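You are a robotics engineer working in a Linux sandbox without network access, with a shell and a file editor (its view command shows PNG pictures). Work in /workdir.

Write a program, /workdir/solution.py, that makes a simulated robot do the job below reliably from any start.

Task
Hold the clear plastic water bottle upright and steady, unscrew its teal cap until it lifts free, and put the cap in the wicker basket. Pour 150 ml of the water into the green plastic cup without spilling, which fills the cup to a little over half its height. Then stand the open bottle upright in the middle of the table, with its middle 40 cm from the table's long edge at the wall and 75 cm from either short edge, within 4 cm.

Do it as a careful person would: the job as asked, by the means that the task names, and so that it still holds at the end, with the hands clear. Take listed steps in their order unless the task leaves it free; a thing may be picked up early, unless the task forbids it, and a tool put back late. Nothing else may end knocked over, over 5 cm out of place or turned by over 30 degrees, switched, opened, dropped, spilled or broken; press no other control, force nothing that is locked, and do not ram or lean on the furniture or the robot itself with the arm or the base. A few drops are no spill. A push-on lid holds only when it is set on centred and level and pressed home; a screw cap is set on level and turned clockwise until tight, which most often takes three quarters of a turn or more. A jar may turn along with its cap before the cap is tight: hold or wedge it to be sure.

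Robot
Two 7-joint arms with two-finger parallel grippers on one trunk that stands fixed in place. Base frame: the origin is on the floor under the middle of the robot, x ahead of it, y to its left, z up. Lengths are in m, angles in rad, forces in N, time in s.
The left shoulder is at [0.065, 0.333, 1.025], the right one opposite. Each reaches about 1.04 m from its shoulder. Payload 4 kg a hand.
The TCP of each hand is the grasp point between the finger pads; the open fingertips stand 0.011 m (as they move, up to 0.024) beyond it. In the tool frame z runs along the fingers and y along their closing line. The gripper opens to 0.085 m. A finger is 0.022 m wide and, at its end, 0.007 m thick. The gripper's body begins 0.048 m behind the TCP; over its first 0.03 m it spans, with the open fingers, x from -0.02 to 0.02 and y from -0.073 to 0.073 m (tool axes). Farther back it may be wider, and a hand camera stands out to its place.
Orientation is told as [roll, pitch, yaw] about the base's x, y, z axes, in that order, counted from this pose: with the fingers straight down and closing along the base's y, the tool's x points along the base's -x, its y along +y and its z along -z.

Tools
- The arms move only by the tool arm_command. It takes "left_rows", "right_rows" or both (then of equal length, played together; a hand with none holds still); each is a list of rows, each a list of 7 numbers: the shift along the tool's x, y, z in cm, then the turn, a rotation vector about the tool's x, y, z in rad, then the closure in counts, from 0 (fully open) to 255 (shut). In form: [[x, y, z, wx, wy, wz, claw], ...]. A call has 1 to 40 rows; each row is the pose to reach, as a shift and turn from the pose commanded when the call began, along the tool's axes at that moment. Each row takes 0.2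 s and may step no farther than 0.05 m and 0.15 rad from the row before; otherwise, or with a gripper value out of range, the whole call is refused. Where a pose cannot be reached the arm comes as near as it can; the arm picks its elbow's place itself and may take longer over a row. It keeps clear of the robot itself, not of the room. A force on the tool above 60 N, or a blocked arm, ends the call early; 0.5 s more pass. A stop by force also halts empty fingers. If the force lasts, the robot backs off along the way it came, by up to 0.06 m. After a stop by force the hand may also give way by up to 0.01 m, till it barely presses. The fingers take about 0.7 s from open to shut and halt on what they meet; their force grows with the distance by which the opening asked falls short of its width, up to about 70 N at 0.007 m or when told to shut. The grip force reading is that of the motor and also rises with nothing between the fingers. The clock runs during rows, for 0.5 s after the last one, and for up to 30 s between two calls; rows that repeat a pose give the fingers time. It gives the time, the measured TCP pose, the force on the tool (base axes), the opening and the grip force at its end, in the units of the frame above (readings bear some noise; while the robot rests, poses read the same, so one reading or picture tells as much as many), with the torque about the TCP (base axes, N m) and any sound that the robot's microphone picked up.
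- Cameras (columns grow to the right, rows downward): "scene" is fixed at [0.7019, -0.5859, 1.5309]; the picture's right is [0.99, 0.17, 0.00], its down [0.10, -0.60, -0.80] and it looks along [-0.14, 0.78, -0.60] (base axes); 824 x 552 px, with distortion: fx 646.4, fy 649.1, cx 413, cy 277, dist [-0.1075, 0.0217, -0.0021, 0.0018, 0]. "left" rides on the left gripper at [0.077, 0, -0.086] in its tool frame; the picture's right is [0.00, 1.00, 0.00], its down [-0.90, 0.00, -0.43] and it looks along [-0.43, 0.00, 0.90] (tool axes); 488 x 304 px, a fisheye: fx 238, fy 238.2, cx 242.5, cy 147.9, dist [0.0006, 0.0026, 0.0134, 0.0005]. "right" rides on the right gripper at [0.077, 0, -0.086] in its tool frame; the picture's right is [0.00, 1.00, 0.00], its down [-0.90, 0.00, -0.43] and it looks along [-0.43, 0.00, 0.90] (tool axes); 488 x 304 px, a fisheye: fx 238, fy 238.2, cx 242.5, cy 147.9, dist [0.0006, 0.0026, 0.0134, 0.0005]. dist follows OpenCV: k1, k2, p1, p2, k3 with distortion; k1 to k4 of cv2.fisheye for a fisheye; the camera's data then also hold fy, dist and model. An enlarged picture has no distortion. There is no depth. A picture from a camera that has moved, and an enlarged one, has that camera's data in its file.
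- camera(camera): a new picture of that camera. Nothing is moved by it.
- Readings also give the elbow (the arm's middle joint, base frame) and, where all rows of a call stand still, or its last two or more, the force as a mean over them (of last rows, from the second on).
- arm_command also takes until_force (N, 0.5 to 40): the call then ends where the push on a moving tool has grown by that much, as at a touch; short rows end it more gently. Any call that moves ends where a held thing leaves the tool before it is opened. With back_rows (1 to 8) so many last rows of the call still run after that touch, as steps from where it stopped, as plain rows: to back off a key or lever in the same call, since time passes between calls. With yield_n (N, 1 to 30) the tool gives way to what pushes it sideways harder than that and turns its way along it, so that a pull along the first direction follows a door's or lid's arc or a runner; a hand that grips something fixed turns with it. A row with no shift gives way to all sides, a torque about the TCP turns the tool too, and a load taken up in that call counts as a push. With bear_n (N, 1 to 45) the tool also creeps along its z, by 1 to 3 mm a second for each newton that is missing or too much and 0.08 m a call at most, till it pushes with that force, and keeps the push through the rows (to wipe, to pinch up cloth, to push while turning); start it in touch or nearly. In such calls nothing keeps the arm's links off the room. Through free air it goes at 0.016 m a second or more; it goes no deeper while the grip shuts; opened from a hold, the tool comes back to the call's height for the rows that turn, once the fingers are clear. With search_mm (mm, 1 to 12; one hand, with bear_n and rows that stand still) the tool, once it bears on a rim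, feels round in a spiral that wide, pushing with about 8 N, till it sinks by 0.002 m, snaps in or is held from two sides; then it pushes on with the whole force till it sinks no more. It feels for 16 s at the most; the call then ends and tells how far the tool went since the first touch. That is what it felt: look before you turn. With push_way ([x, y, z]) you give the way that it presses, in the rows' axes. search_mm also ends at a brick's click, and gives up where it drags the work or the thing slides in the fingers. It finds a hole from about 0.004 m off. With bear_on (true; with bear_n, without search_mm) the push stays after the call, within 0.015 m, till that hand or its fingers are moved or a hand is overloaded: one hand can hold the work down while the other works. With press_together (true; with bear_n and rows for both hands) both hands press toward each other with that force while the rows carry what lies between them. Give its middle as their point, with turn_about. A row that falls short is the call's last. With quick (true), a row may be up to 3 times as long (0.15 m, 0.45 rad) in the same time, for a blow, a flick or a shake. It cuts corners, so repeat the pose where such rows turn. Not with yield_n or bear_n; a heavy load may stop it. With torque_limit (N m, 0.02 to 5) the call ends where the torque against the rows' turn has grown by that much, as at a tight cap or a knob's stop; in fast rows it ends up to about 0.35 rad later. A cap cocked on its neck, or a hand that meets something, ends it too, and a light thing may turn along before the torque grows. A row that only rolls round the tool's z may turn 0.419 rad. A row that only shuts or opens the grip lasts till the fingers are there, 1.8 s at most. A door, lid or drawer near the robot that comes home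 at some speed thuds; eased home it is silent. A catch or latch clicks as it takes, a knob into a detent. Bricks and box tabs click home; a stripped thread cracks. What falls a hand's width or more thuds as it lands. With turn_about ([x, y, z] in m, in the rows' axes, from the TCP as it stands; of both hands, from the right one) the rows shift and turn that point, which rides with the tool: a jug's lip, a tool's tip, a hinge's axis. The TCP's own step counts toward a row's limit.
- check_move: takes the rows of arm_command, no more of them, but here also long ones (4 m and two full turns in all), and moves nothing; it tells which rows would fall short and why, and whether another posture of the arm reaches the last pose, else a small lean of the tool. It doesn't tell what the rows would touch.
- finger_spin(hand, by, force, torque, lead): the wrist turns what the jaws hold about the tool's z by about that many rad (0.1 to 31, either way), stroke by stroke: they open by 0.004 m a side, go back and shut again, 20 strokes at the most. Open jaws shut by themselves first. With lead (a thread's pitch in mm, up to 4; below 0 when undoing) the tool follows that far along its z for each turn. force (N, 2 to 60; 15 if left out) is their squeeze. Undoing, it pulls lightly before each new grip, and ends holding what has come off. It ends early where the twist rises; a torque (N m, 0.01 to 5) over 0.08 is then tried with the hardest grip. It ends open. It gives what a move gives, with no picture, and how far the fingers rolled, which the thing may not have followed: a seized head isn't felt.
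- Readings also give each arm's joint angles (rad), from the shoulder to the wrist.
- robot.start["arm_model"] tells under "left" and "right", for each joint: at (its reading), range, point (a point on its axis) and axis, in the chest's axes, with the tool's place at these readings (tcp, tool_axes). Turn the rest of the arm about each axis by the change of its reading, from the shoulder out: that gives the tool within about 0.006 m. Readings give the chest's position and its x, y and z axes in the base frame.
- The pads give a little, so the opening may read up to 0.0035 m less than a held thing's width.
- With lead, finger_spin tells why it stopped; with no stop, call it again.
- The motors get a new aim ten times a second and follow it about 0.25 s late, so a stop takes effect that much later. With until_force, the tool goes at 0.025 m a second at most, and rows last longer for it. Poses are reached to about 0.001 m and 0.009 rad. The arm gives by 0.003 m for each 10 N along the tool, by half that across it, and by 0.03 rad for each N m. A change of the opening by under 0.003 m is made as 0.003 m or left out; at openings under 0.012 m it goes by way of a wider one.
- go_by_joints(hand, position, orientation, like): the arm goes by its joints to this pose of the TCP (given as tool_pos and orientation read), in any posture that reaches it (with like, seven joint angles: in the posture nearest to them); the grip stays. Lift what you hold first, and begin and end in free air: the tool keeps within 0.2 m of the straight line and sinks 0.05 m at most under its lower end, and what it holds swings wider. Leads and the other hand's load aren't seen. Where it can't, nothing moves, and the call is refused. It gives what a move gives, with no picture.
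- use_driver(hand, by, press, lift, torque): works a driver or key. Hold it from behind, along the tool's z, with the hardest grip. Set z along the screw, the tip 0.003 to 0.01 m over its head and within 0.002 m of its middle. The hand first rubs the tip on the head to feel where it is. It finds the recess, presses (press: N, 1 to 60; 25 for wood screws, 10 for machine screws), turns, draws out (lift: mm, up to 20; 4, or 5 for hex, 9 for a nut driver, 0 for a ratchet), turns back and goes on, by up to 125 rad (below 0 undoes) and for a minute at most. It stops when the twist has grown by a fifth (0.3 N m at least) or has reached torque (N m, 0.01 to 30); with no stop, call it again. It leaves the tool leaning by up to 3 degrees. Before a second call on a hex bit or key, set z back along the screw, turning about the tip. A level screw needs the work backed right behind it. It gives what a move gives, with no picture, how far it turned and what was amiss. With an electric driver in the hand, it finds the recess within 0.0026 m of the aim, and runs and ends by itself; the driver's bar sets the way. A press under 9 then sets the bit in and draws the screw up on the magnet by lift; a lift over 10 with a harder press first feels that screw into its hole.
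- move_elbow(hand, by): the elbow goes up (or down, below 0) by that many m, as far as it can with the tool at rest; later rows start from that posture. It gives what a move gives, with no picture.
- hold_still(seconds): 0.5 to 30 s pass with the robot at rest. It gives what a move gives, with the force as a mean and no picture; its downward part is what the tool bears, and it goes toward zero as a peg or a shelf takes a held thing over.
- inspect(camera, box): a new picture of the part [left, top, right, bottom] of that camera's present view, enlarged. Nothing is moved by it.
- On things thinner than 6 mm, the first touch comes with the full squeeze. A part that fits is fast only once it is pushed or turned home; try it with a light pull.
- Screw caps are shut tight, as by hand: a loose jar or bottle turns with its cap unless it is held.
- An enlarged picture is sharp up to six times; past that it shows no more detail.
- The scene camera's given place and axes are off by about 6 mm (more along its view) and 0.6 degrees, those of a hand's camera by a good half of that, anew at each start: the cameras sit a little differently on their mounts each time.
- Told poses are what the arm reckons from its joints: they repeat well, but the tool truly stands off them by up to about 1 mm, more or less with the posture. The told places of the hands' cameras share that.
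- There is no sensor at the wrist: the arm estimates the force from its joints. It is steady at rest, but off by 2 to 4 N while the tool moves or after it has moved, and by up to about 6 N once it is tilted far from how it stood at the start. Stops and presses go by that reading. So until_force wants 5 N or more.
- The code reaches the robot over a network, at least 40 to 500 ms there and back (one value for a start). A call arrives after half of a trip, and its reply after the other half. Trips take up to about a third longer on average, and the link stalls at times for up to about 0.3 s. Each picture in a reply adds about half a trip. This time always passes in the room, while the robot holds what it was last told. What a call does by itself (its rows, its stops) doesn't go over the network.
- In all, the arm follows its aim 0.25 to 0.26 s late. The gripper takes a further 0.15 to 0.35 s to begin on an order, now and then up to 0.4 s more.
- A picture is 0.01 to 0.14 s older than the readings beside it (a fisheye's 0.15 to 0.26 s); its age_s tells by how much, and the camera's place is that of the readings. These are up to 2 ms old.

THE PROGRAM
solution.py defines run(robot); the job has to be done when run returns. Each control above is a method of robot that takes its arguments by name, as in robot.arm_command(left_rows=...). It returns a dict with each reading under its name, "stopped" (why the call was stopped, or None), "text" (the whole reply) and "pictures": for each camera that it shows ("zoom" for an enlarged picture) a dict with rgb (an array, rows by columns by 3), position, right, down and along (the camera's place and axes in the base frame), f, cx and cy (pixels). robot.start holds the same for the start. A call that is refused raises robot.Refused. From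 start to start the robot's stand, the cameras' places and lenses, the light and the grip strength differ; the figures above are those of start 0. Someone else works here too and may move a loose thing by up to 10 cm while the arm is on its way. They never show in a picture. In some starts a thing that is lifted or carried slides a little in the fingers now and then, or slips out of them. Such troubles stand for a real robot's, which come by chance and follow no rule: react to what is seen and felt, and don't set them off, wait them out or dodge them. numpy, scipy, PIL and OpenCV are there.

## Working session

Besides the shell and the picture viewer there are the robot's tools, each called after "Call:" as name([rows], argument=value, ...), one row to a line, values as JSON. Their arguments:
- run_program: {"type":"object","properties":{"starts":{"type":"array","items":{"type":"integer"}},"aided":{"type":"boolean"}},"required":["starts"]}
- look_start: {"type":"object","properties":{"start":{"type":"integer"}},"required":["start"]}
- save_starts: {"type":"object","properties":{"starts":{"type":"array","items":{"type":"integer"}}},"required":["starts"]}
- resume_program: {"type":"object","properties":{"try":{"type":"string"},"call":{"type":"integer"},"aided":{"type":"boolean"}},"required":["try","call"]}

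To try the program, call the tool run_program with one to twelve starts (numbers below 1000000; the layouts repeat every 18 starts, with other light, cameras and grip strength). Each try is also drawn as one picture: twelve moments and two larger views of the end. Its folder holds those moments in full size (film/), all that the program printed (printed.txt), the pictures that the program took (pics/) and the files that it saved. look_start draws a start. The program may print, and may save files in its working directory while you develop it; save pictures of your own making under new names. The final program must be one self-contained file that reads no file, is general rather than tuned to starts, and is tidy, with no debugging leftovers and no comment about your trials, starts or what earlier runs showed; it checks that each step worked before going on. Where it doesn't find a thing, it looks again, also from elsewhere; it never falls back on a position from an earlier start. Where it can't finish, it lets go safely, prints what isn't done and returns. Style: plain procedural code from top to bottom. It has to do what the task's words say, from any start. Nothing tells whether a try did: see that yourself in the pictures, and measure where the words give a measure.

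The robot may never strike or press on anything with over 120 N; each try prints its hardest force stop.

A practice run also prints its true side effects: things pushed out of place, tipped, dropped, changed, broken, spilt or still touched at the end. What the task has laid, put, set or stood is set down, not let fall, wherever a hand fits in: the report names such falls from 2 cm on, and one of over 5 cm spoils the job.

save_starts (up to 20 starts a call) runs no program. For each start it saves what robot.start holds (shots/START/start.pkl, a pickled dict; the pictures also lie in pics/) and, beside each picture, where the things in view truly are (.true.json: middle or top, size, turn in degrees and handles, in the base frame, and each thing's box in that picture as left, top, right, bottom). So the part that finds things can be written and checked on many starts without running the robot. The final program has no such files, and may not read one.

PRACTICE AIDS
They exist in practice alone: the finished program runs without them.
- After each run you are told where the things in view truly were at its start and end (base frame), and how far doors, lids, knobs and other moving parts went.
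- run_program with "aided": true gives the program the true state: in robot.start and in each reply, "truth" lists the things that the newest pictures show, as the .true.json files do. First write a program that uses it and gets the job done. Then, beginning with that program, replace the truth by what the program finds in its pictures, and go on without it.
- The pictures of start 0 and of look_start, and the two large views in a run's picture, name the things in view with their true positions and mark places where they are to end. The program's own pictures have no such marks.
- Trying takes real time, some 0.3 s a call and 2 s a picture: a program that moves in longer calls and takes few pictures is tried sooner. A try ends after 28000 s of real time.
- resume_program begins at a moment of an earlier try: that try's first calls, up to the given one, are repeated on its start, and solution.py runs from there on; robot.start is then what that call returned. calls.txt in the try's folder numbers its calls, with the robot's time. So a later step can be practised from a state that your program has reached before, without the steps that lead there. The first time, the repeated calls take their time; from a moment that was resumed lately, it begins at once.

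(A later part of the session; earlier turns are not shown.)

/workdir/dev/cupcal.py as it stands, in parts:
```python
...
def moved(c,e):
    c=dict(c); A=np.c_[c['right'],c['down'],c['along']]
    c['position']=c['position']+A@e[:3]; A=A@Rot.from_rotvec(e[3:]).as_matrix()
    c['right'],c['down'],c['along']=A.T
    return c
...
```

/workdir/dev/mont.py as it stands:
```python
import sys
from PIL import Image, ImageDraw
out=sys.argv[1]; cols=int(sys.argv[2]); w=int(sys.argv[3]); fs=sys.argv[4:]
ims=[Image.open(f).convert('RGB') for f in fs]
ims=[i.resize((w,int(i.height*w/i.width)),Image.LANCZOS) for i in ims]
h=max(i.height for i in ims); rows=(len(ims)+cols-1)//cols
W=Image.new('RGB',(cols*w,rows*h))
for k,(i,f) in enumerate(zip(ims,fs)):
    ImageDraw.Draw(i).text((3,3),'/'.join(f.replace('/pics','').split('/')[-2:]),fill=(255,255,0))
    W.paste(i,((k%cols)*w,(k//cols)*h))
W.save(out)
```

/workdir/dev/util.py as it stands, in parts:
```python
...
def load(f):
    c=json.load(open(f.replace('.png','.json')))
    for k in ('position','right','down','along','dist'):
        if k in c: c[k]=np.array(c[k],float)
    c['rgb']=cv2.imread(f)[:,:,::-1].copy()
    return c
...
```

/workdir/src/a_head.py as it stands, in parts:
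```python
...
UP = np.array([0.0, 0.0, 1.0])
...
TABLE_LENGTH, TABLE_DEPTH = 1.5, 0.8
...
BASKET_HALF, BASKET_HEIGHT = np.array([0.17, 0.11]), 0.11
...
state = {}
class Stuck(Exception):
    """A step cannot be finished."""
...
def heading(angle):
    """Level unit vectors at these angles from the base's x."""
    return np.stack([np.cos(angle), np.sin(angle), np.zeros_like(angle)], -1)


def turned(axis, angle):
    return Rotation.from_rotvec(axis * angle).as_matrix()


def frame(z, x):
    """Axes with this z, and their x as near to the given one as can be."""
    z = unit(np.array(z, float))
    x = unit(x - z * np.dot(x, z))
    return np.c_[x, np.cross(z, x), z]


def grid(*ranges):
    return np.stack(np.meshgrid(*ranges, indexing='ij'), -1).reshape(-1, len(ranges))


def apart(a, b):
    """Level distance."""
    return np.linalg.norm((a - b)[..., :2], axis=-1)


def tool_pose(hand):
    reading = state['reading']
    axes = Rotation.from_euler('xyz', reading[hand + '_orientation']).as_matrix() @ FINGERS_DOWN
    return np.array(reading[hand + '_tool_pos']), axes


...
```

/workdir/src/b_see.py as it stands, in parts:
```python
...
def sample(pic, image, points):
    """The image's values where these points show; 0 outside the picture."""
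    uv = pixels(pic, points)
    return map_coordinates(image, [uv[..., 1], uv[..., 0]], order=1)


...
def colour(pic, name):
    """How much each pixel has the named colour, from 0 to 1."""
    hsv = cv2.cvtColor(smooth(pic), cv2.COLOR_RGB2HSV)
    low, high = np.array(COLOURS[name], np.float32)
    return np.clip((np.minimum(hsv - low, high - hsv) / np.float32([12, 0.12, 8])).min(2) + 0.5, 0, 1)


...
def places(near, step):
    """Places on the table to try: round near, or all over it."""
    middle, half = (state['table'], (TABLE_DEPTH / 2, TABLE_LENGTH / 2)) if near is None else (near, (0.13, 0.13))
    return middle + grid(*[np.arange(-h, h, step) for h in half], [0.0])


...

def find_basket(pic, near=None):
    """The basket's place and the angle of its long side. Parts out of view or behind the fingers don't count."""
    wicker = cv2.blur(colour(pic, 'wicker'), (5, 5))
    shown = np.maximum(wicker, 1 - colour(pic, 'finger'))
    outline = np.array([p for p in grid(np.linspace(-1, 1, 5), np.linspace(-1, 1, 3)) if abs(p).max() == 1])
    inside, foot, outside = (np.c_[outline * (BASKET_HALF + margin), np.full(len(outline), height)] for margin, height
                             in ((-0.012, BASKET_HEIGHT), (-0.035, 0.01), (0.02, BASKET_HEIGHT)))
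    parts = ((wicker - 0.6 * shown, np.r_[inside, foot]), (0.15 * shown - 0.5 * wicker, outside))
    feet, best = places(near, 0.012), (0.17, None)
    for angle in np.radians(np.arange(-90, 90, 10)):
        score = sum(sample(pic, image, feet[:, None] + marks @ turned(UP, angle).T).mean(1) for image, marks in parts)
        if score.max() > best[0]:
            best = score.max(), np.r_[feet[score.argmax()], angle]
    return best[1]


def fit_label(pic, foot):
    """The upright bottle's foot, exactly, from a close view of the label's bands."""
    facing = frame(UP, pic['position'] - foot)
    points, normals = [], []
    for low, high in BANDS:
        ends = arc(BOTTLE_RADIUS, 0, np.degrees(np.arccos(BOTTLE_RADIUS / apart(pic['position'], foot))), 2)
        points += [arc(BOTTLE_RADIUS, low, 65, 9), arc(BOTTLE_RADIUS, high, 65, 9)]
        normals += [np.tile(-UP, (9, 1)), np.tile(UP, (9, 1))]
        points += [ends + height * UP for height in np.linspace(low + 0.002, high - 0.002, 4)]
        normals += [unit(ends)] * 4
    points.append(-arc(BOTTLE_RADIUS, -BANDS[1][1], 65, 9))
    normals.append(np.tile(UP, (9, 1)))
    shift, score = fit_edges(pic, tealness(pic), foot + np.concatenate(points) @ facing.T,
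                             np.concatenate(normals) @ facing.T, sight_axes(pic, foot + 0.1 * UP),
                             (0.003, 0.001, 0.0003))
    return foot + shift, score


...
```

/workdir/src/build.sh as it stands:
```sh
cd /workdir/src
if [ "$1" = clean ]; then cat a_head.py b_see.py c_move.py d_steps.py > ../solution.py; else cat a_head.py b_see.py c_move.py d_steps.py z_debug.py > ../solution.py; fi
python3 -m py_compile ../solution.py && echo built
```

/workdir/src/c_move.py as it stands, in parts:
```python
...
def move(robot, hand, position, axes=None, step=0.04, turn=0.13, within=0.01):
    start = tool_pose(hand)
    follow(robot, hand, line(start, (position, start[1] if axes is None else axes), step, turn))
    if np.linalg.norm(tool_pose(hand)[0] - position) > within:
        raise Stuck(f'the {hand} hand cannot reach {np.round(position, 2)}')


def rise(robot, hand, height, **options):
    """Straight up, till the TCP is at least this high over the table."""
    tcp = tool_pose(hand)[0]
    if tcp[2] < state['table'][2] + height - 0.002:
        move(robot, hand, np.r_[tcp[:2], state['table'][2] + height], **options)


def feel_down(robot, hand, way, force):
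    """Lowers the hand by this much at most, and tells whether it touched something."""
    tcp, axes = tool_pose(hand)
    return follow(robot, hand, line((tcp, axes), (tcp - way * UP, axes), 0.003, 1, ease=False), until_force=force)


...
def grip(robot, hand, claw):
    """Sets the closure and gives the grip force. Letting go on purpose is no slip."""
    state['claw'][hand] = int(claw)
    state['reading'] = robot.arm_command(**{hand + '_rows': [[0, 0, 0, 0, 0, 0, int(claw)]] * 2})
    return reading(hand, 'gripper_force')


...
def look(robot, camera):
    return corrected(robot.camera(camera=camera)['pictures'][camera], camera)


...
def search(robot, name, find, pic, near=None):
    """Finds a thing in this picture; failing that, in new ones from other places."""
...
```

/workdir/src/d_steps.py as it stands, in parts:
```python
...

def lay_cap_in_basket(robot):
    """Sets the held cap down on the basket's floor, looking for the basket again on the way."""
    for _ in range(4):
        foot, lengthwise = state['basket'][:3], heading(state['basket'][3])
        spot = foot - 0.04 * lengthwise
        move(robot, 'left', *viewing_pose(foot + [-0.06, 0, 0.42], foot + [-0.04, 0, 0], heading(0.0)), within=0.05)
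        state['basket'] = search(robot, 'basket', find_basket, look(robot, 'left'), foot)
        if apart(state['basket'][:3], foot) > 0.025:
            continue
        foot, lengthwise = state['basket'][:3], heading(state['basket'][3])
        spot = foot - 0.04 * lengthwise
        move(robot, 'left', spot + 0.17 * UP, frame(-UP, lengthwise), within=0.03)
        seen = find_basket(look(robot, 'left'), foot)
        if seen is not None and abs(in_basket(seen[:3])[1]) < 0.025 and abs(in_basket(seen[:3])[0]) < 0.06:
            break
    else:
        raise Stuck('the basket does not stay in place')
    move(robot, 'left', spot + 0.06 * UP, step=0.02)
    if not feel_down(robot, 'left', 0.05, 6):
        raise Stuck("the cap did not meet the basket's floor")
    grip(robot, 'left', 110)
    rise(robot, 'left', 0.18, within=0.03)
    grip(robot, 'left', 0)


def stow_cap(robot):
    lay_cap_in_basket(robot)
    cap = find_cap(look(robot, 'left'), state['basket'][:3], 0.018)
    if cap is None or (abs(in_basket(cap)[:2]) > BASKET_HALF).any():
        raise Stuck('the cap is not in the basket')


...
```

```bash
cd /workdir; cut -c1-215 runs/014_start0/printed.txt | sed -n 10,75p; ls runs/014_start0/pics; python3 dev/mont.py /tmp/m.png 2 640 $(ls runs/014_start0/pics/*left.png | tail -4)
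```

```text
  #5 21.9 go_ r n=0 p=[0.4898, 0.0006, 1.165] c=0 w=0.0851 g=0.0 F=[0.8, 3.7, -2.8] Mz=-0.95 q=[0.9, 0.3, -0.2, 2.3, -1.0, -1.3, 0.5] B=[0.67, 0.12, 0.906] tilt=0 yaw=-90.0 inR=[-259.  -82.  200.] cap=[0.67, 0.12, 1
>> take_bottle
  #6 23.1 arm r n=2 p=[0.4902, -0.0007, 1.1652] c=0 w=0.0851 g=0.0 F=[0.6, 3.71, -2.58] Mz=-0.96 q=[0.9, 0.3, -0.2, 2.3, -1.0, -1.3, 0.5] B=[0.67, 0.12, 0.906] tilt=0 yaw=-90.0 inR=[-259.  -82.  200.] cap=[0.67, 0.1
>> approach_bottle
  #7 24.8 arm r n=5 p=[0.551, 0.091, 1.1147] c=0 w=0.0851 g=0.0 F=[-0.3, 3.3, -1.9] Mz=-0.74 q=[0.9, 0.6, -0.2, 2.0, -0.9, -1.3, 0.5] B=[0.67, 0.12, 0.906] tilt=0 yaw=-90.0 inR=[-209.    2.  123.] cap=[0.67, 0.12, 1
  #8 26.7 arm r n=6 p=[0.5504, 0.0901, 0.9644] c=0 w=0.0851 g=0.0 F=[0.7, 2.7, -0.8] Mz=-0.69 q=[0.9, 0.9, -0.2, 2.0, -0.8, -1.5, 0.2] B=[0.67, 0.12, 0.906] tilt=0 yaw=-90.0 inR=[-59.   2. 123.] cap=[0.67, 0.12, 1.0
  #9 find_bottle -> [0.6619 0.1162 0.795 ] cpu=0.02
  #9 fit_label -> (array([0.6654, 0.1174, 0.7915]), np.float32(0.054812465)) cpu=0.04
  #9 find_cup -> None cpu=0.02
  #10 28.6 arm r n=4 p=[0.5981, 0.0991, 0.8911] c=0 w=0.0851 g=0.0 F=[-0.1, 2.4, -1.1] Mz=-0.72 q=[0.9, 1.1, -0.1, 1.9, -0.7, -1.5, 0.2] B=[0.67, 0.12, 0.906] tilt=0 yaw=-90.0 inR=[15. -1. 75.] cap=[0.67, 0.12, 1.01
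  #11 find_bottle -> [0.6654 0.1174 0.7915] cpu=0.03
  #11 fit_label -> (array([0.6676, 0.1183, 0.7889]), np.float32(0.084264815)) cpu=0.05
  #11 find_cup -> None cpu=0.02
  #12 30.1 arm r n=2 p=[0.6097, 0.1029, 0.8897] c=0 w=0.0851 g=0.0 F=[1.5, 2.4, -2.7] Mz=-0.73 q=[0.9, 1.2, -0.1, 1.8, -0.6, -1.5, 0.2] B=[0.67, 0.12, 0.906] tilt=0 yaw=-90.0 inR=[16. -1. 63.] cap=[0.67, 0.12, 1.018
  #13 32.0 arm r n=6 p=[0.6676, 0.1184, 0.8889] c=0 w=0.0851 g=0.0 F=[0.7, 2.6, -2.7] Mz=-0.6 q=[0.8, 1.2, -0.1, 1.7, -0.6, -1.4, 0.2] B=[0.67, 0.12, 0.906] tilt=0 yaw=-90.0 inR=[17. -1.  3.] cap=[0.67, 0.12, 1.018]
  #14 fit_label -> (array([0.6678, 0.1185, 0.7892]), np.float32(0.07269916)) cpu=0.06
  #15 33.3 arm r n=1 p=[0.6676, 0.1184, 0.8888] c=0 w=0.0851 g=0.0 F=[0.7, 2.7, -2.6] Mz=-0.61 q=[0.8, 1.2, -0.1, 1.7, -0.6, -1.4, 0.2] B=[0.67, 0.12, 0.906] tilt=0 yaw=-90.0 inR=[17. -1.  3.] cap=[0.67, 0.12, 1.018
  #16 35.0 arm r n=2 p=[0.6676, 0.1187, 0.889] c=66 w=0.064 g=5.1 F=[0.72, 2.89, -2.05] Mz=-0.58 q=[0.8, 1.2, -0.1, 1.7, -0.6, -1.4, 0.2] B=[0.67, 0.12, 0.907] tilt=0 yaw=-90.0 inR=[18. -1.  3.] cap=[0.67, 0.119, 1.
  #17 36.5 arm r n=2 p=[0.6678, 0.1182, 0.8888] c=35 w=0.0739 g=0.1 F=[0.42, 2.87, -1.56] Mz=-0.61 q=[0.8, 1.2, -0.1, 1.7, -0.6, -1.4, 0.2] B=[0.67, 0.12, 0.906] tilt=0 yaw=-90.0 inR=[17. -1.  3.] cap=[0.67, 0.12, 1
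  #18 38.5 arm r n=2 p=[0.6676, 0.1184, 0.8891] c=76 w=0.062 g=18.0 F=[0.27, 3.25, -2.04] Mz=-0.74 q=[0.8, 1.2, -0.1, 1.7, -0.6, -1.4, 0.2] B=[0.671, 0.119, 0.906] tilt=0 yaw=-90.0 inR=[17.  0.  3.] cap=[0.671, 0.11
>> carry_bottle
  #19 39.8 arm r n=2 p=[0.6671, 0.1183, 0.9077] c=76 w=0.062 g=18.0 F=[1.8, 4.2, -6.2] Mz=-1.05 q=[0.8, 1.1, -0.1, 1.7, -0.6, -1.3, 0.2] B=[0.671, 0.119, 0.925] tilt=0 yaw=-90.0 inR=[17.  0.  4.] cap=[0.671, 0.12, 1
  #20 41.3 arm r n=4 p=[0.6128, 0.1402, 0.91] c=76 w=0.062 g=17.9 F=[0.3, 3.8, -5.1] Mz=-0.9 q=[0.9, 1.1, -0.1, 1.7, -0.7, -1.4, 0.3] B=[0.616, 0.141, 0.927] tilt=0 yaw=-91.0 inR=[17.  0.  3.] cap=[0.616, 0.141, 1.0
>> set_bottle_down
  #21 44.0 arm r n=14 p=[0.6134, 0.1407, 0.889] c=76 w=0.062 g=18.5 F=[0.4, 2.8, -2.2] Mz=-0.67 q=[0.9, 1.2, -0.1, 1.7, -0.7, -1.4, 0.2] B=[0.617, 0.142, 0.907] tilt=0 yaw=-91.0 inR=[18. -0.  4.] cap=[0.617, 0.142, 
>> take_bottle
  #22 45.7 arm r n=2 p=[0.6133, 0.1407, 0.8891] c=0 w=0.0851 g=0.0 F=[0.13, 3.08, -1.53] Mz=-0.74 q=[0.9, 1.2, -0.1, 1.7, -0.7, -1.4, 0.2] B=[0.617, 0.142, 0.906] tilt=0 yaw=-91.0 inR=[17. -0.  4.] cap=[0.617, 0.142
  #23 fit_label -> (array([0.614 , 0.1398, 0.7895]), np.float32(0.07951817)) cpu=0.05
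  #24 47.0 arm r n=1 p=[0.6135, 0.1396, 0.889] c=0 w=0.0851 g=0.0 F=[-0.4, 2.6, -2.5] Mz=-0.69 q=[0.9, 1.2, -0.1, 1.7, -0.7, -1.4, 0.2] B=[0.617, 0.142, 0.906] tilt=0 yaw=-91.0 inR=[17. -1.  4.] cap=[0.617, 0.142, 1
  #25 49.3 arm r n=2 p=[0.613, 0.1401, 0.8893] c=66 w=0.064 g=6.1 F=[-0.58, 2.53, -1.29] Mz=-0.53 q=[0.9, 1.2, -0.1, 1.7, -0.7, -1.4, 0.2] B=[0.617, 0.141, 0.907] tilt=0 yaw=-91.0 inR=[18.  0.  4.] cap=[0.617, 0.141
  #26 50.8 arm r n=2 p=[0.6136, 0.1396, 0.8886] c=35 w=0.0739 g=0.1 F=[0.22, 2.92, -0.66] Mz=-0.61 q=[0.9, 1.2, -0.1, 1.7, -0.7, -1.4, 0.2] B=[0.617, 0.141, 0.906] tilt=0 yaw=-91.0 inR=[17. -0.  4.] cap=[0.617, 0.14
  #27 52.5 arm r n=2 p=[0.6133, 0.1399, 0.889] c=75 w=0.0624 g=15.3 F=[-0.5, 2.69, -1.51] Mz=-0.79 q=[0.9, 1.2, -0.1, 1.7, -0.7, -1.4, 0.2] B=[0.617, 0.141, 0.907] tilt=0 yaw=-91.0 inR=[18. -0.  4.] cap=[0.618, 0.14
  #28 54.0 arm r n=2 p=[0.6136, 0.1394, 0.8886] c=35 w=0.0739 g=0.1 F=[0.22, 3.31, -2.82] Mz=-0.87 q=[0.9, 1.2, -0.1, 1.7, -0.7, -1.4, 0.3] B=[0.617, 0.141, 0.906] tilt=0 yaw=-91.0 inR=[17. -1.  4.] cap=[0.617, 0.14
  #29 56.0 arm r n=2 p=[0.6134, 0.1395, 0.8889] c=78 w=0.0617 g=19.5 F=[-0.17, 3.24, -2.26] Mz=-0.84 q=[0.9, 1.2, -0.1, 1.7, -0.7, -1.4, 0.3] B=[0.618, 0.141, 0.906] tilt=0 yaw=-91.0 inR=[17. -0.  5.] cap=[0.618, 0.
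>> sight_cap
  #30 58.9 go_ l n=0 p=[0.45, 0.2498, 1.209] c=0 w=0.0851 g=0.0 F=[-2.4, -1.2, 2.2] Mz=0.13 q=[0.4, 0.2, 0.4, 1.1, -0.1, 1.8, -0.1] B=[0.618, 0.141, 0.906] tilt=0 yaw=-91.0 inR=[17. -0.  5.] cap=[0.618, 0.141, 1.018
  #31 61.4 arm l n=9 p=[0.6141, 0.1402, 1.0842] c=0 w=0.0851 g=0.1 F=[1.2, -1.5, 1.6] Mz=0.14 q=[0.4, 0.7, 0.3, 0.7, -0.2, 1.7, -0.2] B=[0.618, 0.141, 0.906] tilt=0 yaw=-91.0 inR=[17. -0.  5.] cap=[0.618, 0.141, 1.0
  #33 fit_cap -> (array([0.6163, 0.1392, 1.0277]), np.float32(0.34258553)) cpu=0.02
  #34 64.3 arm l n=5 p=[0.614, 0.1407, 1.0843] c=0 w=0.0851 g=0.0 F=[0.4, -0.1, 1.4] Mz=0.02 q=[0.2, 0.7, -0.4, 0.7, 0.3, 1.8, 1.1] B=[0.618, 0.141, 0.906] tilt=0 yaw=-91.0 inR=[17. -0.  5.] cap=[0.618, 0.141, 1.018
  #35 66.5 arm l n=5 p=[0.6138, 0.141, 1.0836] c=0 w=0.0851 g=0.0 F=[1.2, 0.2, 1.2] Mz=-0.03 q=[0.1, 0.8, -0.8, 0.7, 0.5, 1.8, 2.6] B=[0.618, 0.141, 0.907] tilt=0 yaw=-91.0 inR=[18. -0.  5.] cap=[0.618, 0.141, 1.019
  #37 fit_cap -> (array([0.6156, 0.141 , 1.0302]), np.float32(0.3635672)) cpu=0.02
>> twist_cap_off
  #38 68.7 arm l n=2 p=[0.6136, 0.1407, 1.084] c=100 w=0.0525 g=0.0 F=[1.24, 0.14, 1.26] Mz=-0.05 q=[0.1, 0.8, -0.8, 0.7, 0.5, 1.8, 2.6] B=[0.618, 0.141, 0.906] tilt=0 yaw=-91.0 inR=[17. -0.  5.] cap=[0.618, 0.141, 
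  #39 70.2 arm l n=4 p=[0.6162, 0.1403, 1.0587] c=100 w=0.0525 g=0.1 F=[1.1, -1.5, 1.9] Mz=0.07 q=[0.1, 0.8, -0.8, 0.8, 0.5, 1.7, 2.6] B=[0.618, 0.141, 0.906] tilt=0 yaw=-91.0 inR=[17. -0.  5.] cap=[0.618, 0.141, 1.
  #40 72.1 arm l n=6 p=[0.6164, 0.1398, 1.0392] c=100 w=0.0525 g=0.0 F=[0.2, 0.3, 3.0] Mz=0.07 q=[0.1, 0.8, -0.8, 0.8, 0.5, 1.7, 2.6] B=[0.618, 0.141, 0.906] tilt=0 yaw=-91.0 inR=[17. -0.  5.] cap=[0.618, 0.141, 1.0
  #41 73.8 arm l n=2 p=[0.6163, 0.1398, 1.0393] c=255 w=0.0323 g=69.4 F=[0.4, 1.31, 2.77] Mz=-0.03 q=[0.1, 0.8, -0.8, 0.8, 0.5, 1.6, 2.6] B=[0.618, 0.14, 0.907] tilt=0 yaw=-91.0 inR=[18.  0.  5.] cap=[0.618, 0.14, 1
  #42 74.9 arm l n=2 p=[0.6161, 0.1401, 1.0392] c=255 w=0.0323 g=69.5 F=[0.0, 2.2, 6.9] Mz=-0.04 q=[0.1, 0.8, -0.8, 0.8, 0.5, 1.6, 2.6] B=[0.618, 0.14, 0.907] tilt=0 yaw=-91.0 inR=[18.  1.  5.] cap=[0.618, 0.14, 1.0
  #43 78.4 arm l n=14 p=[0.6162, 0.1392, 1.0395] c=255 w=0.0323 g=69.6 F=[-0.1, 1.2, 6.3] Mz=0.0 q=[0.1, 0.8, -0.6, 0.8, 0.4, 1.6, 2.0] B=[0.617, 0.14, 0.907] tilt=0 yaw=-90.0 inR=[18.  0.  4.] cap=[0.617, 0.14, 1.0
  #44 79.3 arm l n=1 p=[0.616, 0.1398, 1.0392] c=255 w=0.0323 g=69.6 F=[0.8, 0.2, 3.7] Mz=0.04 q=[0.1, 0.8, -0.6, 0.8, 0.4, 1.6, 2.0] B=[0.617, 0.141, 0.907] tilt=0 yaw=-90.0 inR=[18. -0.  4.] cap=[0.617, 0.141, 1.0
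  #45 82.6 arm l n=13 p=[0.6164, 0.1403, 1.0414] c=255 w=0.0323 g=69.6 F=[3.9, -1.9, 3.4] Mz=-0.01 q=[0.3, 0.7, -0.1, 0.9, 0.1, 1.6, -0.4] B=[0.616, 0.141, 0.907] tilt=1 yaw=-90.0 inR=[18. -0.  4.] cap=[0.615, 0.14,
  #46 85.9 arm l n=13 p=[0.6158, 0.14, 1.0425] c=255 w=0.0323 g=70.3 F=[1.9, -0.8, 0.9] Mz=0.05 q=[0.5, 0.7, 0.4, 0.9, -0.3, 1.6, -2.8] B=[0.618, 0.14, 0.907] tilt=0 yaw=-90.0 inR=[17.  1.  4.] cap=[0.617, 0.139, 1.
  #47 88.0 arm l n=7 p=[0.6155, 0.1398, 1.0565] c=255 w=0.0323 g=69.6 F=[2.5, -2.6, 0.0] Mz=-0.03 q=[0.5, 0.7, 0.4, 0.8, -0.3, 1.7, -2.8] B=[0.618, 0.141, 0.907] tilt=0 yaw=-90.0 inR=[18. -0.  4.] cap=[0.617, 0.139,
  #48 89.3 arm l n=3 p=[0.616, 0.1403, 1.0849] c=255 w=0.0323 g=70.1 F=[0.2, -2.0, 1.6] Mz=0.12 q=[0.5, 0.7, 0.4, 0.7, -0.3, 1.8, -2.8] B=[0.618, 0.141, 0.907] tilt=0 yaw=-90.0 inR=[18. -0.  4.] cap=[0.617, 0.14, 1.
  #49 91.1 arm l n=5 p=[0.6159, 0.1398, 1.0844] c=255 w=0.0323 g=69.8 F=[0.3, -1.1, 1.8] Mz=0.13 q=[0.2, 0.7, -0.4, 0.7, 0.3, 1.8, -1.8] B=[0.618, 0.141, 0.907] tilt=0 yaw=-90.0 inR=[18. -0.  4.] cap=[0.616, 0.139, 
  #50 93.1 arm l n=5 p=[0.6158, 0.1399, 1.0841] c=255 w=0.0323 g=69.6 F=[-1.9, -0.4, 3.7] Mz=-0.09 q=[0.1, 0.8, -0.7, 0.7, 0.5, 1.8, -0.5] B=[0.618, 0.141, 0.907] tilt=0 yaw=-90.0 inR=[18. -0.  4.] cap=[0.614, 0.14,
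>> stow_cap
  #51 95.8 arm l n=10 p=[0.5725, 0.3971, 1.1036] c=255 w=0.0323 g=69.3 F=[-0.1, 0.1, 2.3] Mz=-0.15 q=[-0.9, 0.2, -0.8, 1.6, 0.2, 0.9, -0.0] B=[0.618, 0.141, 0.907] tilt=0 yaw=-90.0 inR=[18. -0.  4.] cap=[0.581, 0.39
  #52 find_basket -> [0.7084 0.3982 0.795  0.    ] cpu=0.06
  #53 97.2 arm l n=2 p=[0.6208, 0.3974, 1.1026] c=255 w=0.0323 g=69.9 F=[-0.2, 1.1, 3.5] Mz=0.0 q=[-0.7, 0.4, -0.8, 1.5, 0.3, 0.9, -0.1] B=[0.618, 0.141, 0.907] tilt=0 yaw=-90.0 inR=[18. -0.  4.] cap=[0.629, 0.398, 
  #54 find_basket -> [0.6264 0.4002 0.795  0.    ] cpu=0.05
  #55 99.1 arm l n=4 p=[0.5393, 0.4009, 1.1029] c=255 w=0.0323 g=70.1 F=[1.6, -0.3, 4.0] Mz=0.12 q=[-1.0, 0.2, -0.9, 1.7, 0.1, 0.9, 0.1] B=[0.618, 0.141, 0.907] tilt=0 yaw=-90.0 inR=[18. -0.  4.] cap=[0.547, 0.401, 
  #56 find_basket -> [0.7244 0.4022 0.795  0.    ] cpu=0.05
  #57 101.1 arm l n=4 p=[0.6372, 0.4018, 1.1029] c=255 w=0.0323 g=69.3 F=[-0.4, -0.2, 0.8] Mz=-0.01 q=[-0.7, 0.4, -0.8, 1.4, 0.4, 1.0, -0.1] B=[0.618, 0.141, 0.907] tilt=0 yaw=-90.0 inR=[18. -0.  4.] cap=[0.645, 0.4
  #58 find_basket -> [0.6304 0.4042 0.795  0.    ] cpu=0.04
Not done: stow_cap the basket does not stay in place
END {'table': array([0.8424, 0.1502, 0.7889]), 'bottle': array([0.614 , 0.1398, 0.7889]), 'cup': array([ 0.6674, -0.0798,  0.795 ])}
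000_left.json
000_left.png
000_right.json
000_right.png
000_scene.json
000_scene.png
001_left.json
001_left.png
002_right.json
002_right.png
005_left.json
005_left.png
011_right.json
011_right.png
014_right.json
014_right.png
017_right.json
017_right.png
028_right.json
028_right.png
040_left.json
040_left.png
041_zoom.json
041_zoom.png
045_left.json
045_left.png
046_zoom.json
046_zoom.png
065_left.json
065_left.png
068_left.json
068_left.png
070_left.json
070_left.png
072_left.json
072_left.png
```

View /tmp/m.png

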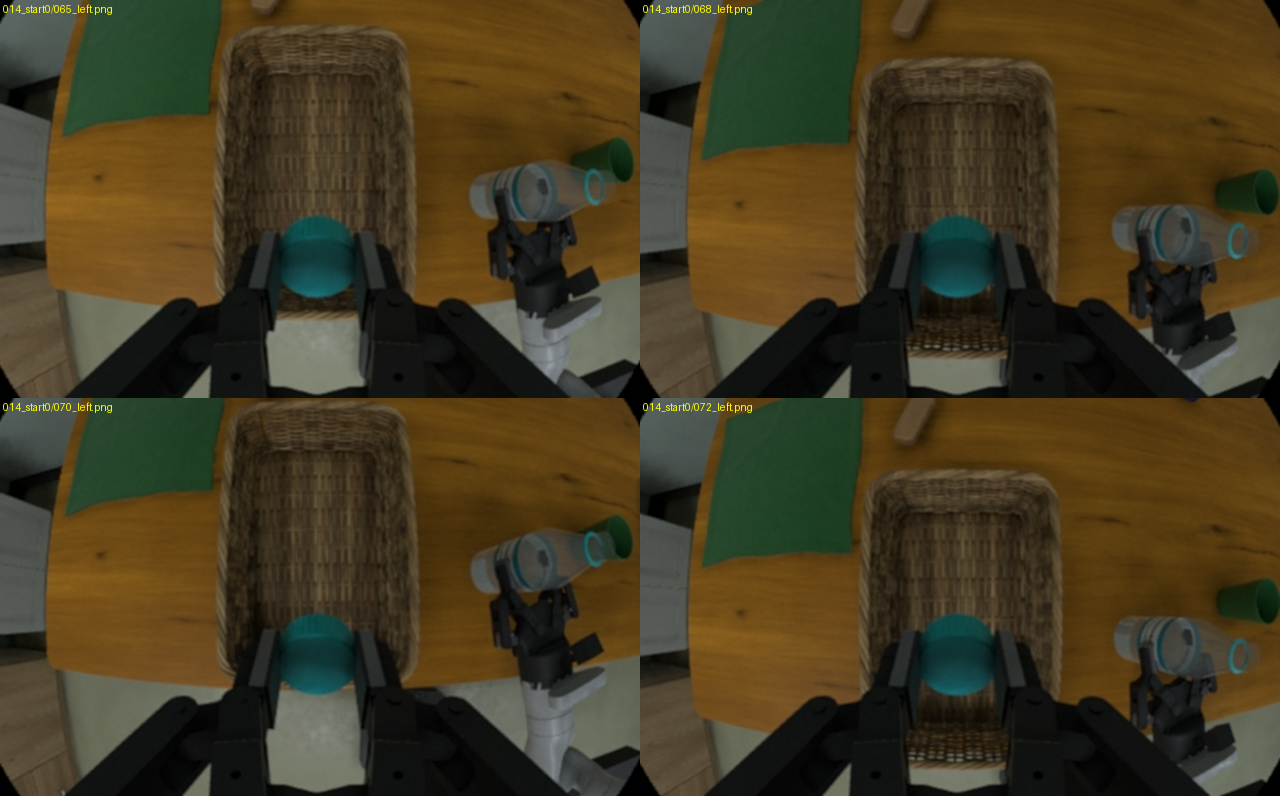

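```bash
cd /workdir/dev; cat > tb.py <<'E'
import pickle, json, time, sys, glob
exec(open('../src/a_head.py').read()+open('../src/b_see.py').read())
np.set_printoptions(precision=1, suppress=True, linewidth=200)
cases=[]
for s in range(0,20,2):
    S=pickle.load(open(f'../shots/{s}/start.pkl','rb'))
    T={t['name']:t for t in json.load(open(f'../shots/{s}/pics/000_scene.true.json'))['things']}
    tb=np.array(T['wooden table']['top'])
    cases.append((f'scene{s}',S['pictures']['scene'],tb,None,tb+[-.2,.25,0]))
for s in (1,2,3):
    for tag in ('survey','basket0','left','wait'):
        d=pickle.load(open(f'../runs/011_start{s}/p_{tag}.pkl','rb')); tb=np.array(d['truth']['table']['top']); K=tb+[-.2,.25,0]
        cases.append((f'{tag}{s}',d['pic'],tb,None if tag=='survey' else K+[.02,.01,0],K))
for f in sorted(glob.glob('../runs/*/d_*find_basket.pkl')):
    d=pickle.load(open(f,'rb'))
    if 'wicker basket' not in d['truth']: continue
    cases.append((f[8:-16],d['args'][0],d['state']['table'],d['args'][1] if len(d['args'])>1 else None,np.array(d['truth']['wicker basket']['centre'])-[0,0,.055]))
if __name__=='__main__':
    ims=[]
    for name,pic,tb,near,K in cases:
        state['table']=tb; t=time.time()
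        r=find_basket(pic,near)
        print(name,None if r is None else (1000*(r[:2]-K[:2]),np.degrees(r[3]).round()),round(time.time()-t,2))
        if len(sys.argv)>1 and any(a in name for a in sys.argv[1:]):
            ims.append(np.hstack([cv2.resize(pic['rgb'],(488,304)),cv2.resize(np.dstack([colour(pic,'wicker'),colour(pic,'wood'),colour(pic,'finger')])*255,(488,304)).astype(np.uint8)]))
    if ims: cv2.imwrite('/tmp/m.png',np.vstack(ims)[...,::-1])
E
python3 tb.py 014_start0/d_052 basket01 survey2 scene4
```

```text
scene0 (array([-8., -4.]), np.float64(0.0)) 0.89
scene2 (array([-20.,  -4.]), np.float64(0.0)) 0.8
scene4 (array([-20., -28.]), np.float64(0.0)) 0.89
scene6 (array([-20., -16.]), np.float64(0.0)) 0.92
scene8 (array([-8., -4.]), np.float64(0.0)) 0.86
scene10 None 0.78
scene12 None 0.77
scene14 None 0.81
scene16 (array([-20., -16.]), np.float64(0.0)) 0.88
scene18 (array([28., 20.]), np.float64(0.0)) 0.89
survey1 (array([-20.,   8.]), np.float64(0.0)) 0.8
basket01 (array([-62.,   0.]), np.float64(0.0)) 0.07
left1 (array([-62.,   0.]), np.float64(0.0)) 0.07
wait1 (array([22.,  0.]), np.float64(0.0)) 0.06
survey2 (array([-8., -4.]), np.float64(0.0)) 0.76
basket02 (array([22.,  0.]), np.float64(0.0)) 0.07
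left2 (array([22.,  0.]), np.float64(0.0)) 0.07
wait2 (array([-50.,   0.]), np.float64(0.0)) 0.07
survey3 (array([ 4., -4.]), np.float64(0.0)) 0.77
basket03 (array([-62.,   0.]), np.float64(0.0)) 0.07
left3 (array([22.,  0.]), np.float64(0.0)) 0.07
wait3 (array([-38.,   0.]), np.float64(0.0)) 0.06
014_start0/d_052 (array([58.4, -1.8]), np.float64(0.0)) 0.08
014_start0/d_054 (array([-23.6,   0.2]), np.float64(0.0)) 0.06
014_start0/d_056 (array([74.4,  2.2]), np.float64(0.0)) 0.06
014_start0/d_058 (array([-19.6,   4.2]), np.float64(0.0)) 0.06
```

View /tmp/m.png

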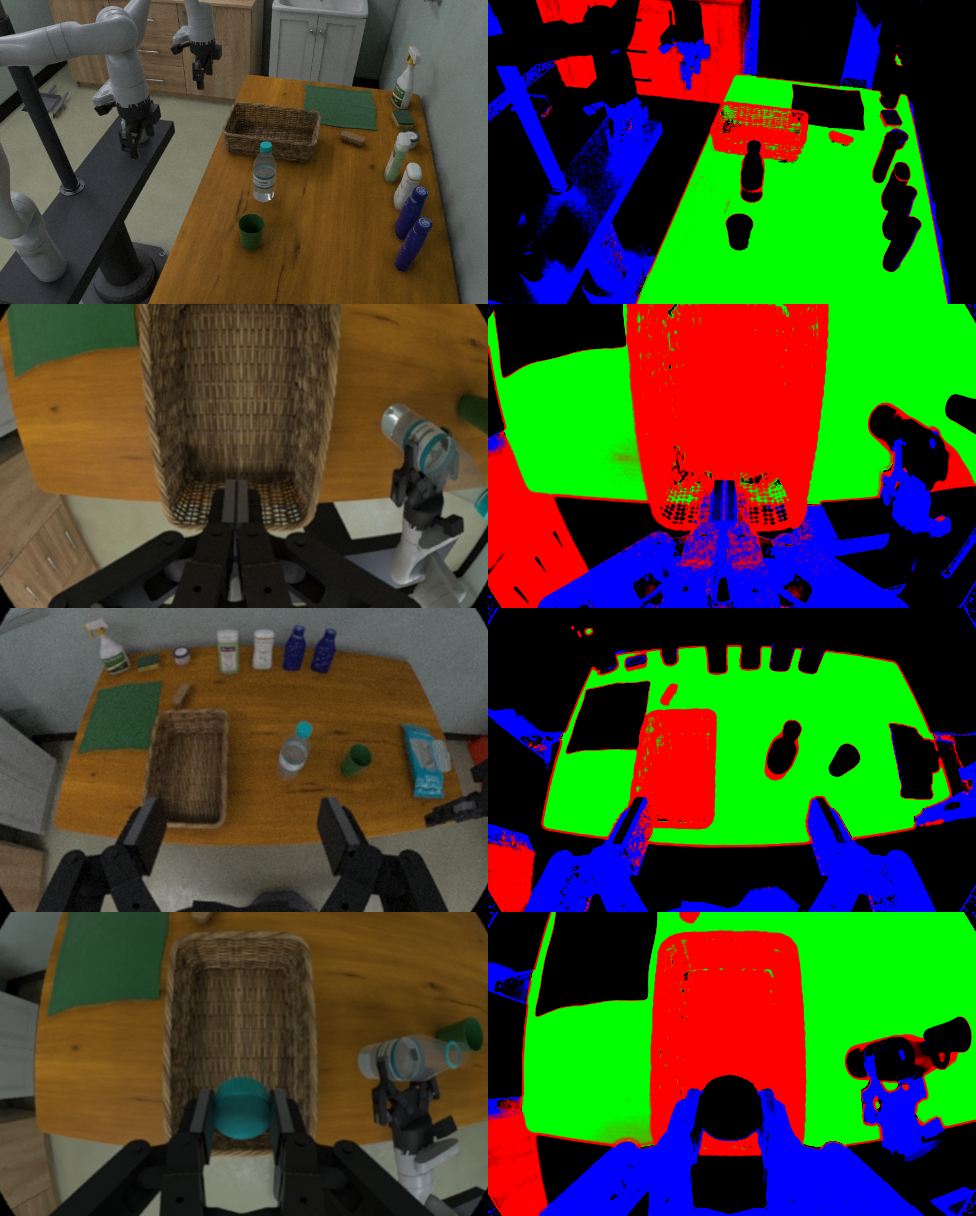

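```bash
cd /workdir/src; python3 - <<'E'
s=open('b_see.py').read()
a=s.index('def find_basket'); b=s.index('def fit_label')
s=s[:a]+'''def find_basket(pic, near=None):
    """The basket's place and the angle of its long side. Parts out of view, or behind fingers or cap, don't count."""
    wicker = cv2.dilate(cv2.erode(cv2.dilate(colour(pic, 'wicker'), None), None, iterations=3), None, iterations=2)
    other = 1 - cv2.dilate(np.max([wicker, colour(pic, 'finger'), colour(pic, 'teal')], 0), None)
    outline = np.array([p for p in grid(np.linspace(-1, 1, 5), np.linspace(-1, 1, 5)) if abs(p).sum() != 2 * abs(p).max() == 2])
    inside, foot, outside = (np.c_[outline * (BASKET_HALF + margin), np.full(len(outline), height)] for margin, height
                             in ((-0.015, BASKET_HEIGHT), (-0.04, 0.01), (0.012, BASKET_HEIGHT)))
    parts = ((0.3 * wicker - other, inside), (0.3 * wicker - 0.3 * other, foot), (-wicker, outside[::1]))
    feet, best = places(near, 0.012), (0.0, None)
    for angle in np.radians(np.arange(-90, 90, 10)):
        score = sum(sample(pic, image, feet[:, None] + marks @ turned(UP, angle).T).mean(1) for image, marks in parts)
        if score.max() > best[0]:
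            best = score.max(), np.r_[feet[score.argmax()], angle]
    print(best[0])
    return best[1]


'''+s[b:]
open('b_see.py','w').write(s)
E
cd ../dev; python3 tb.py | paste - -
```

```text
0.21046159	scene0 (array([-8., -4.]), np.float64(0.0)) 0.93
0.36020535	scene2 (array([-20., -16.]), np.float64(0.0)) 0.9
0.3607769	scene4 (array([-20., -28.]), np.float64(0.0)) 0.82
0.3818602	scene6 (array([-20., -16.]), np.float64(0.0)) 0.99
0.40407383	scene8 (array([-8., -4.]), np.float64(0.0)) 0.96
0.1277784	scene10 (array([ 16., -16.]), np.float64(0.0)) 0.87
0.2	scene12 (array([-8., -4.]), np.float64(0.0)) 0.92
0.075	scene14 (array([-116.,   80.]), np.float64(-90.0)) 0.92
0.34670073	scene16 (array([-8., -4.]), np.float64(0.0)) 1.04
0.2337342	scene18 (array([28., 32.]), np.float64(0.0)) 0.95
0.575	survey1 (array([-8., -4.]), np.float64(0.0)) 0.84
0.44865158	basket01 (array([-2., 12.]), np.float64(0.0)) 0.09
0.48948365	left1 (array([-2.,  0.]), np.float64(0.0)) 0.09
0.425	wait1 (array([10.,  0.]), np.float64(0.0)) 0.08
0.5540266	survey2 (array([-8., -4.]), np.float64(0.0)) 0.86
0.3509692	basket02 (array([-2., 12.]), np.float64(0.0)) 0.08
0.49130365	left2 (array([-2.,  0.]), np.float64(0.0)) 0.08
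0.4243167	wait2 (array([ -2., -12.]), np.float64(0.0)) 0.08
0.47500575	survey3 (array([-8., -4.]), np.float64(0.0)) 0.85
0.35816285	basket03 (array([34.,  0.]), np.float64(0.0)) 0.08
0.45869258	left3 (array([-2.,  0.]), np.float64(0.0)) 0.08
0.26415464	wait3 (array([-14.,  48.]), np.float64(-90.0)) 0.06
0.41683733	014_start0/d_052 (array([70.4, -1.8]), np.float64(0.0)) 0.07
0.43421948	014_start0/d_054 (array([0.4, 0.2]), np.float64(0.0)) 0.08
0.4878988	014_start0/d_056 (array([50.4,  2.2]), np.float64(0.0)) 0.07
0.43599185	014_start0/d_058 (array([ 4.4, -7.8]), np.float64(0.0)) 0.07
```

```bash
cd /workdir/src; python3 - <<'E'
s=open('b_see.py').read()
a=s.index('def find_basket'); b=s.index('def fit_label')
s=s[:a]+'''def find_basket(pic, near=None):
    """The basket's place and the angle of its long side. Parts out of view, or behind fingers or cap, don't count."""
    wicker = cv2.morphologyEx(colour(pic, 'wicker'), cv2.MORPH_CLOSE, np.ones((3, 3)))
    shown = 1 - cv2.dilate(np.maximum(colour(pic, 'finger'), colour(pic, 'teal')), None)
    image = cv2.blur((2 * wicker - 1) * shown, (3, 3))
    cells = state['table'] + 0.01 * grid(np.arange(-60, 61), np.arange(-90, 91), [0]).reshape(121, 181, 3)
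    rim, floor = (sample(pic, image, cells + height * UP) for height in (BASKET_HEIGHT, 0.01))
    offsets = 0.01 * grid(np.arange(-22, 23), np.arange(-22, 23), [0]).reshape(45, 45, 3)
    possible = (abs(cells - state['table'])[..., :2] < [TABLE_DEPTH / 2 - 0.05, TABLE_LENGTH / 2 - 0.05]).all(-1)
    best = (0.25, None)
    for angle in np.radians(np.arange(-90, 90, 5)):
        beyond = (abs(offsets @ turned(UP, angle))[..., :2] - BASKET_HALF).max(-1)
        top, foot, around = (np.float32(m / m.sum()) for m in (beyond < 0, beyond < -0.035, abs(beyond - 0.025) < 0.015))
        score = (cv2.filter2D(rim, -1, top) + cv2.filter2D(floor, -1, foot)) / 2
        score = possible * (score - cv2.filter2D(np.maximum(rim, 0), -1, around) / 4)
        if score.max() > best[0]:
            best = score.max(), np.r_[cells[np.unravel_index(score.argmax(), score.shape)], angle]
    print(best[0])
    return best[1]


'''+s[b:]
open('b_see.py','w').write(s)
E
cd ../dev; python3 tb.py | paste - -
```

```text
0.57960445	scene0 (array([0., 0.]), np.float64(0.0)) 0.23
0.7990414	scene2 (array([-20., -10.]), np.float64(0.0)) 0.23
0.7667529	scene4 (array([-10., -20.]), np.float64(0.0)) 0.22
0.8348555	scene6 (array([-20., -10.]), np.float64(0.0)) 0.22
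0.8530489	scene8 (array([0., 0.]), np.float64(0.0)) 0.24
0.25	scene10 None 0.23
0.25	scene12 None 0.22
0.25	scene14 None 0.22
0.83738935	scene16 (array([-10., -20.]), np.float64(0.0)) 0.22
0.7358065	scene18 (array([30., 30.]), np.float64(0.0)) 0.23
0.93283534	survey1 (array([0., 0.]), np.float64(0.0)) 0.16
0.8594923	basket01 (array([0., 0.]), np.float64(0.0)) 0.17
0.850096	left1 (array([0., 0.]), np.float64(0.0)) 0.16
0.8101512	wait1 (array([10.,  0.]), np.float64(0.0)) 0.16
0.9385726	survey2 (array([  0., -10.]), np.float64(0.0)) 0.16
0.7937023	basket02 (array([0., 0.]), np.float64(0.0)) 0.17
0.8079062	left2 (array([0., 0.]), np.float64(0.0)) 0.16
0.7513892	wait2 (array([  0., -10.]), np.float64(0.0)) 0.16
0.8694014	survey3 (array([0., 0.]), np.float64(0.0)) 0.17
0.77475	basket03 (array([0., 0.]), np.float64(0.0)) 0.17
0.77435744	left3 (array([0., 0.]), np.float64(0.0)) 0.18
0.48081806	wait3 (array([-10., -20.]), np.float64(0.0)) 0.18
0.7916853	014_start0/d_052 (array([82.4,  0.2]), np.float64(0.0)) 0.19
0.6240127	014_start0/d_054 (array([82.4,  0.2]), np.float64(0.0)) 0.2
0.87846845	014_start0/d_056 (array([42.4,  0.2]), np.float64(0.0)) 0.19
0.58145154	014_start0/d_058 (array([2.4, 0.2]), np.float64(0.0)) 0.18
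```

```bash
cd /workdir/src; python3 - <<'E'
s=open('b_see.py').read()
s=s.replace('''        score = (cv2.filter2D(rim, -1, top) + cv2.filter2D(floor, -1, foot)) / 2
        score = possible * (score - cv2.filter2D(np.maximum(rim, 0), -1, around) / 4)
''','''        parts = ((rim, top), (np.minimum(floor, 0), foot), (-np.maximum(rim, 0) / 4, around))
        score = possible * sum(cv2.filter2D(layer, -1, shape) for layer, shape in parts)
''')
open('b_see.py','w').write(s)
E
cd ../dev; python3 tb.py scene10 scene12 scene14 | paste - -
```

```text
0.4587099	scene0 (array([-10.,   0.]), np.float64(0.0)) 0.27
0.7950874	scene2 (array([-20., -10.]), np.float64(0.0)) 0.25
0.7349074	scene4 (array([-10., -30.]), np.float64(0.0)) 0.25
0.806932	scene6 (array([-20., -20.]), np.float64(0.0)) 0.25
0.84606814	scene8 (array([  0., -10.]), np.float64(0.0)) 0.25
0.25	scene10 None 0.25
0.28916276	scene12 (array([0., 0.]), np.float64(0.0)) 0.25
0.25	scene14 None 0.24
0.8212249	scene16 (array([-10., -20.]), np.float64(0.0)) 0.25
0.744896	scene18 (array([30., 20.]), np.float64(0.0)) 0.25
0.8770074	survey1 (array([0., 0.]), np.float64(0.0)) 0.17
0.7273181	basket01 (array([0., 0.]), np.float64(0.0)) 0.17
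0.72173685	left1 (array([0., 0.]), np.float64(0.0)) 0.17
0.718632	wait1 (array([0., 0.]), np.float64(0.0)) 0.18
0.88713497	survey2 (array([  0., -10.]), np.float64(0.0)) 0.18
0.63671046	basket02 (array([10.,  0.]), np.float64(0.0)) 0.18
0.66829246	left2 (array([0., 0.]), np.float64(0.0)) 0.19
0.6160067	wait2 (array([  0., -10.]), np.float64(0.0)) 0.19
0.8193063	survey3 (array([0., 0.]), np.float64(0.0)) 0.19
0.62124646	basket03 (array([0., 0.]), np.float64(0.0)) 0.18
0.6326866	left3 (array([10.,  0.]), np.float64(0.0)) 0.18
0.35839978	wait3 (array([-20.,   0.]), np.float64(0.0)) 0.18
0.7391019	014_start0/d_052 (array([2.4, 0.2]), np.float64(0.0)) 0.18
0.60775965	014_start0/d_054 (array([2.4, 0.2]), np.float64(0.0)) 0.18
0.7967081	014_start0/d_056 (array([2.4, 0.2]), np.float64(0.0)) 0.17
0.58852553	014_start0/d_058 (array([2.4, 0.2]), np.float64(0.0)) 0.17
```

View /tmp/m.png

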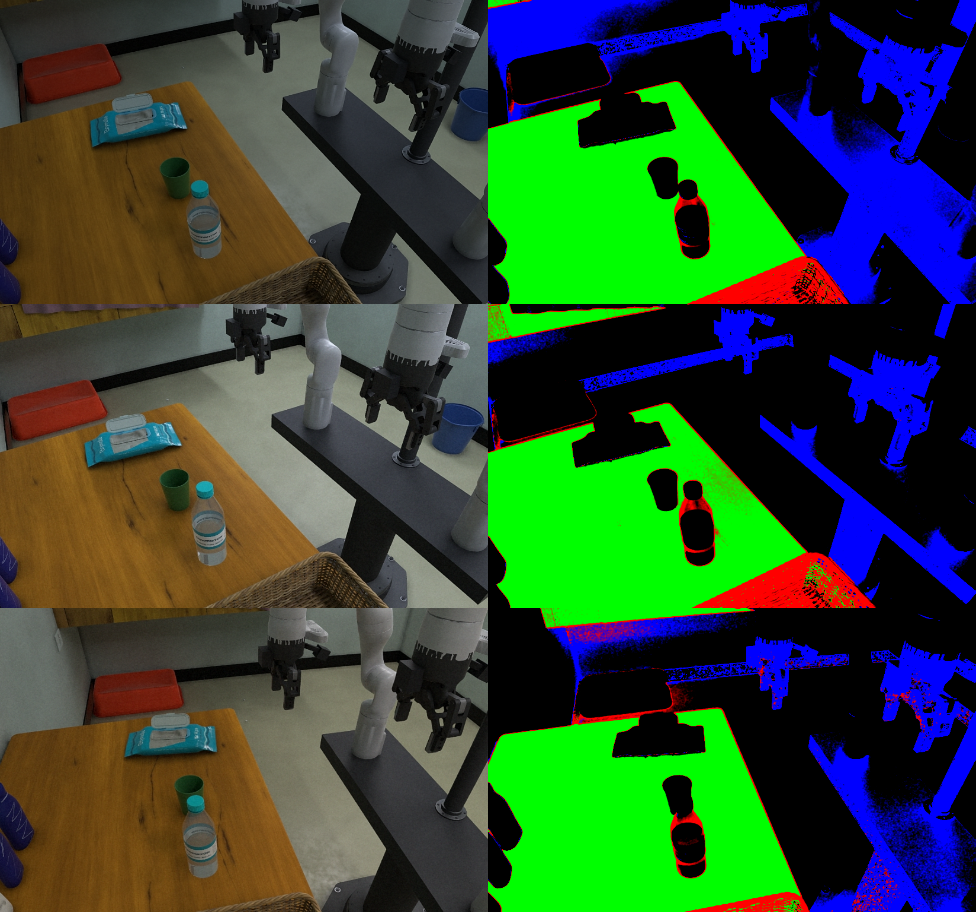

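```bash
cd /workdir/src; python3 - <<'E'
s=open('b_see.py').read()
s=s.replace('''    print(best[0])
''','').replace('''    best = (0.25, None)
''','''    if near is not None:
        possible &= apart(cells, near) < 0.15
    best = (0.3, None)
''')
open('b_see.py','w').write(s)
s=open('d_steps.py').read()
a=s.index('def lay_cap_in_basket'); b=s.index('def stow_cap')
s=s[:a]+'''def come_over_basket(robot):
    """Brings the left hand down to just over the basket's rim, looking on the way. Gives up if the basket has moved."""
    for height in (0.29, 0.17):
        foot, lengthwise = state['basket'][:3], heading(state['basket'][3])
        move(robot, 'left', foot - 0.04 * lengthwise + height * UP, frame(-UP, lengthwise), within=0.03)
        state['basket'] = search(robot, 'basket', find_basket, look(robot, 'left'), foot)
        if apart(state['basket'][:3], foot) > 0.025 or apart(tool_pose('left')[0], foot) > 0.08:
            return False
    return True


def lay_cap_in_basket(robot):
    """Sets the held cap down on the basket's floor."""
    for _ in range(4):
        rise(robot, 'left', 0.29, within=0.03)
        if come_over_basket(robot):
            break
    else:
        raise Stuck('the basket does not stay in place')
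    move(robot, 'left', np.r_[tool_pose('left')[0][:2], state['table'][2] + 0.06], step=0.02)
    if not feel_down(robot, 'left', 0.05, 6):
        raise Stuck("the cap did not meet the basket's floor")
    grip(robot, 'left', 110)
    rise(robot, 'left', 0.18, within=0.03)
    grip(robot, 'left', 0)


'''+s[b:]
open('d_steps.py','w').write(s)
E
sh build.sh
```

```text
built
```

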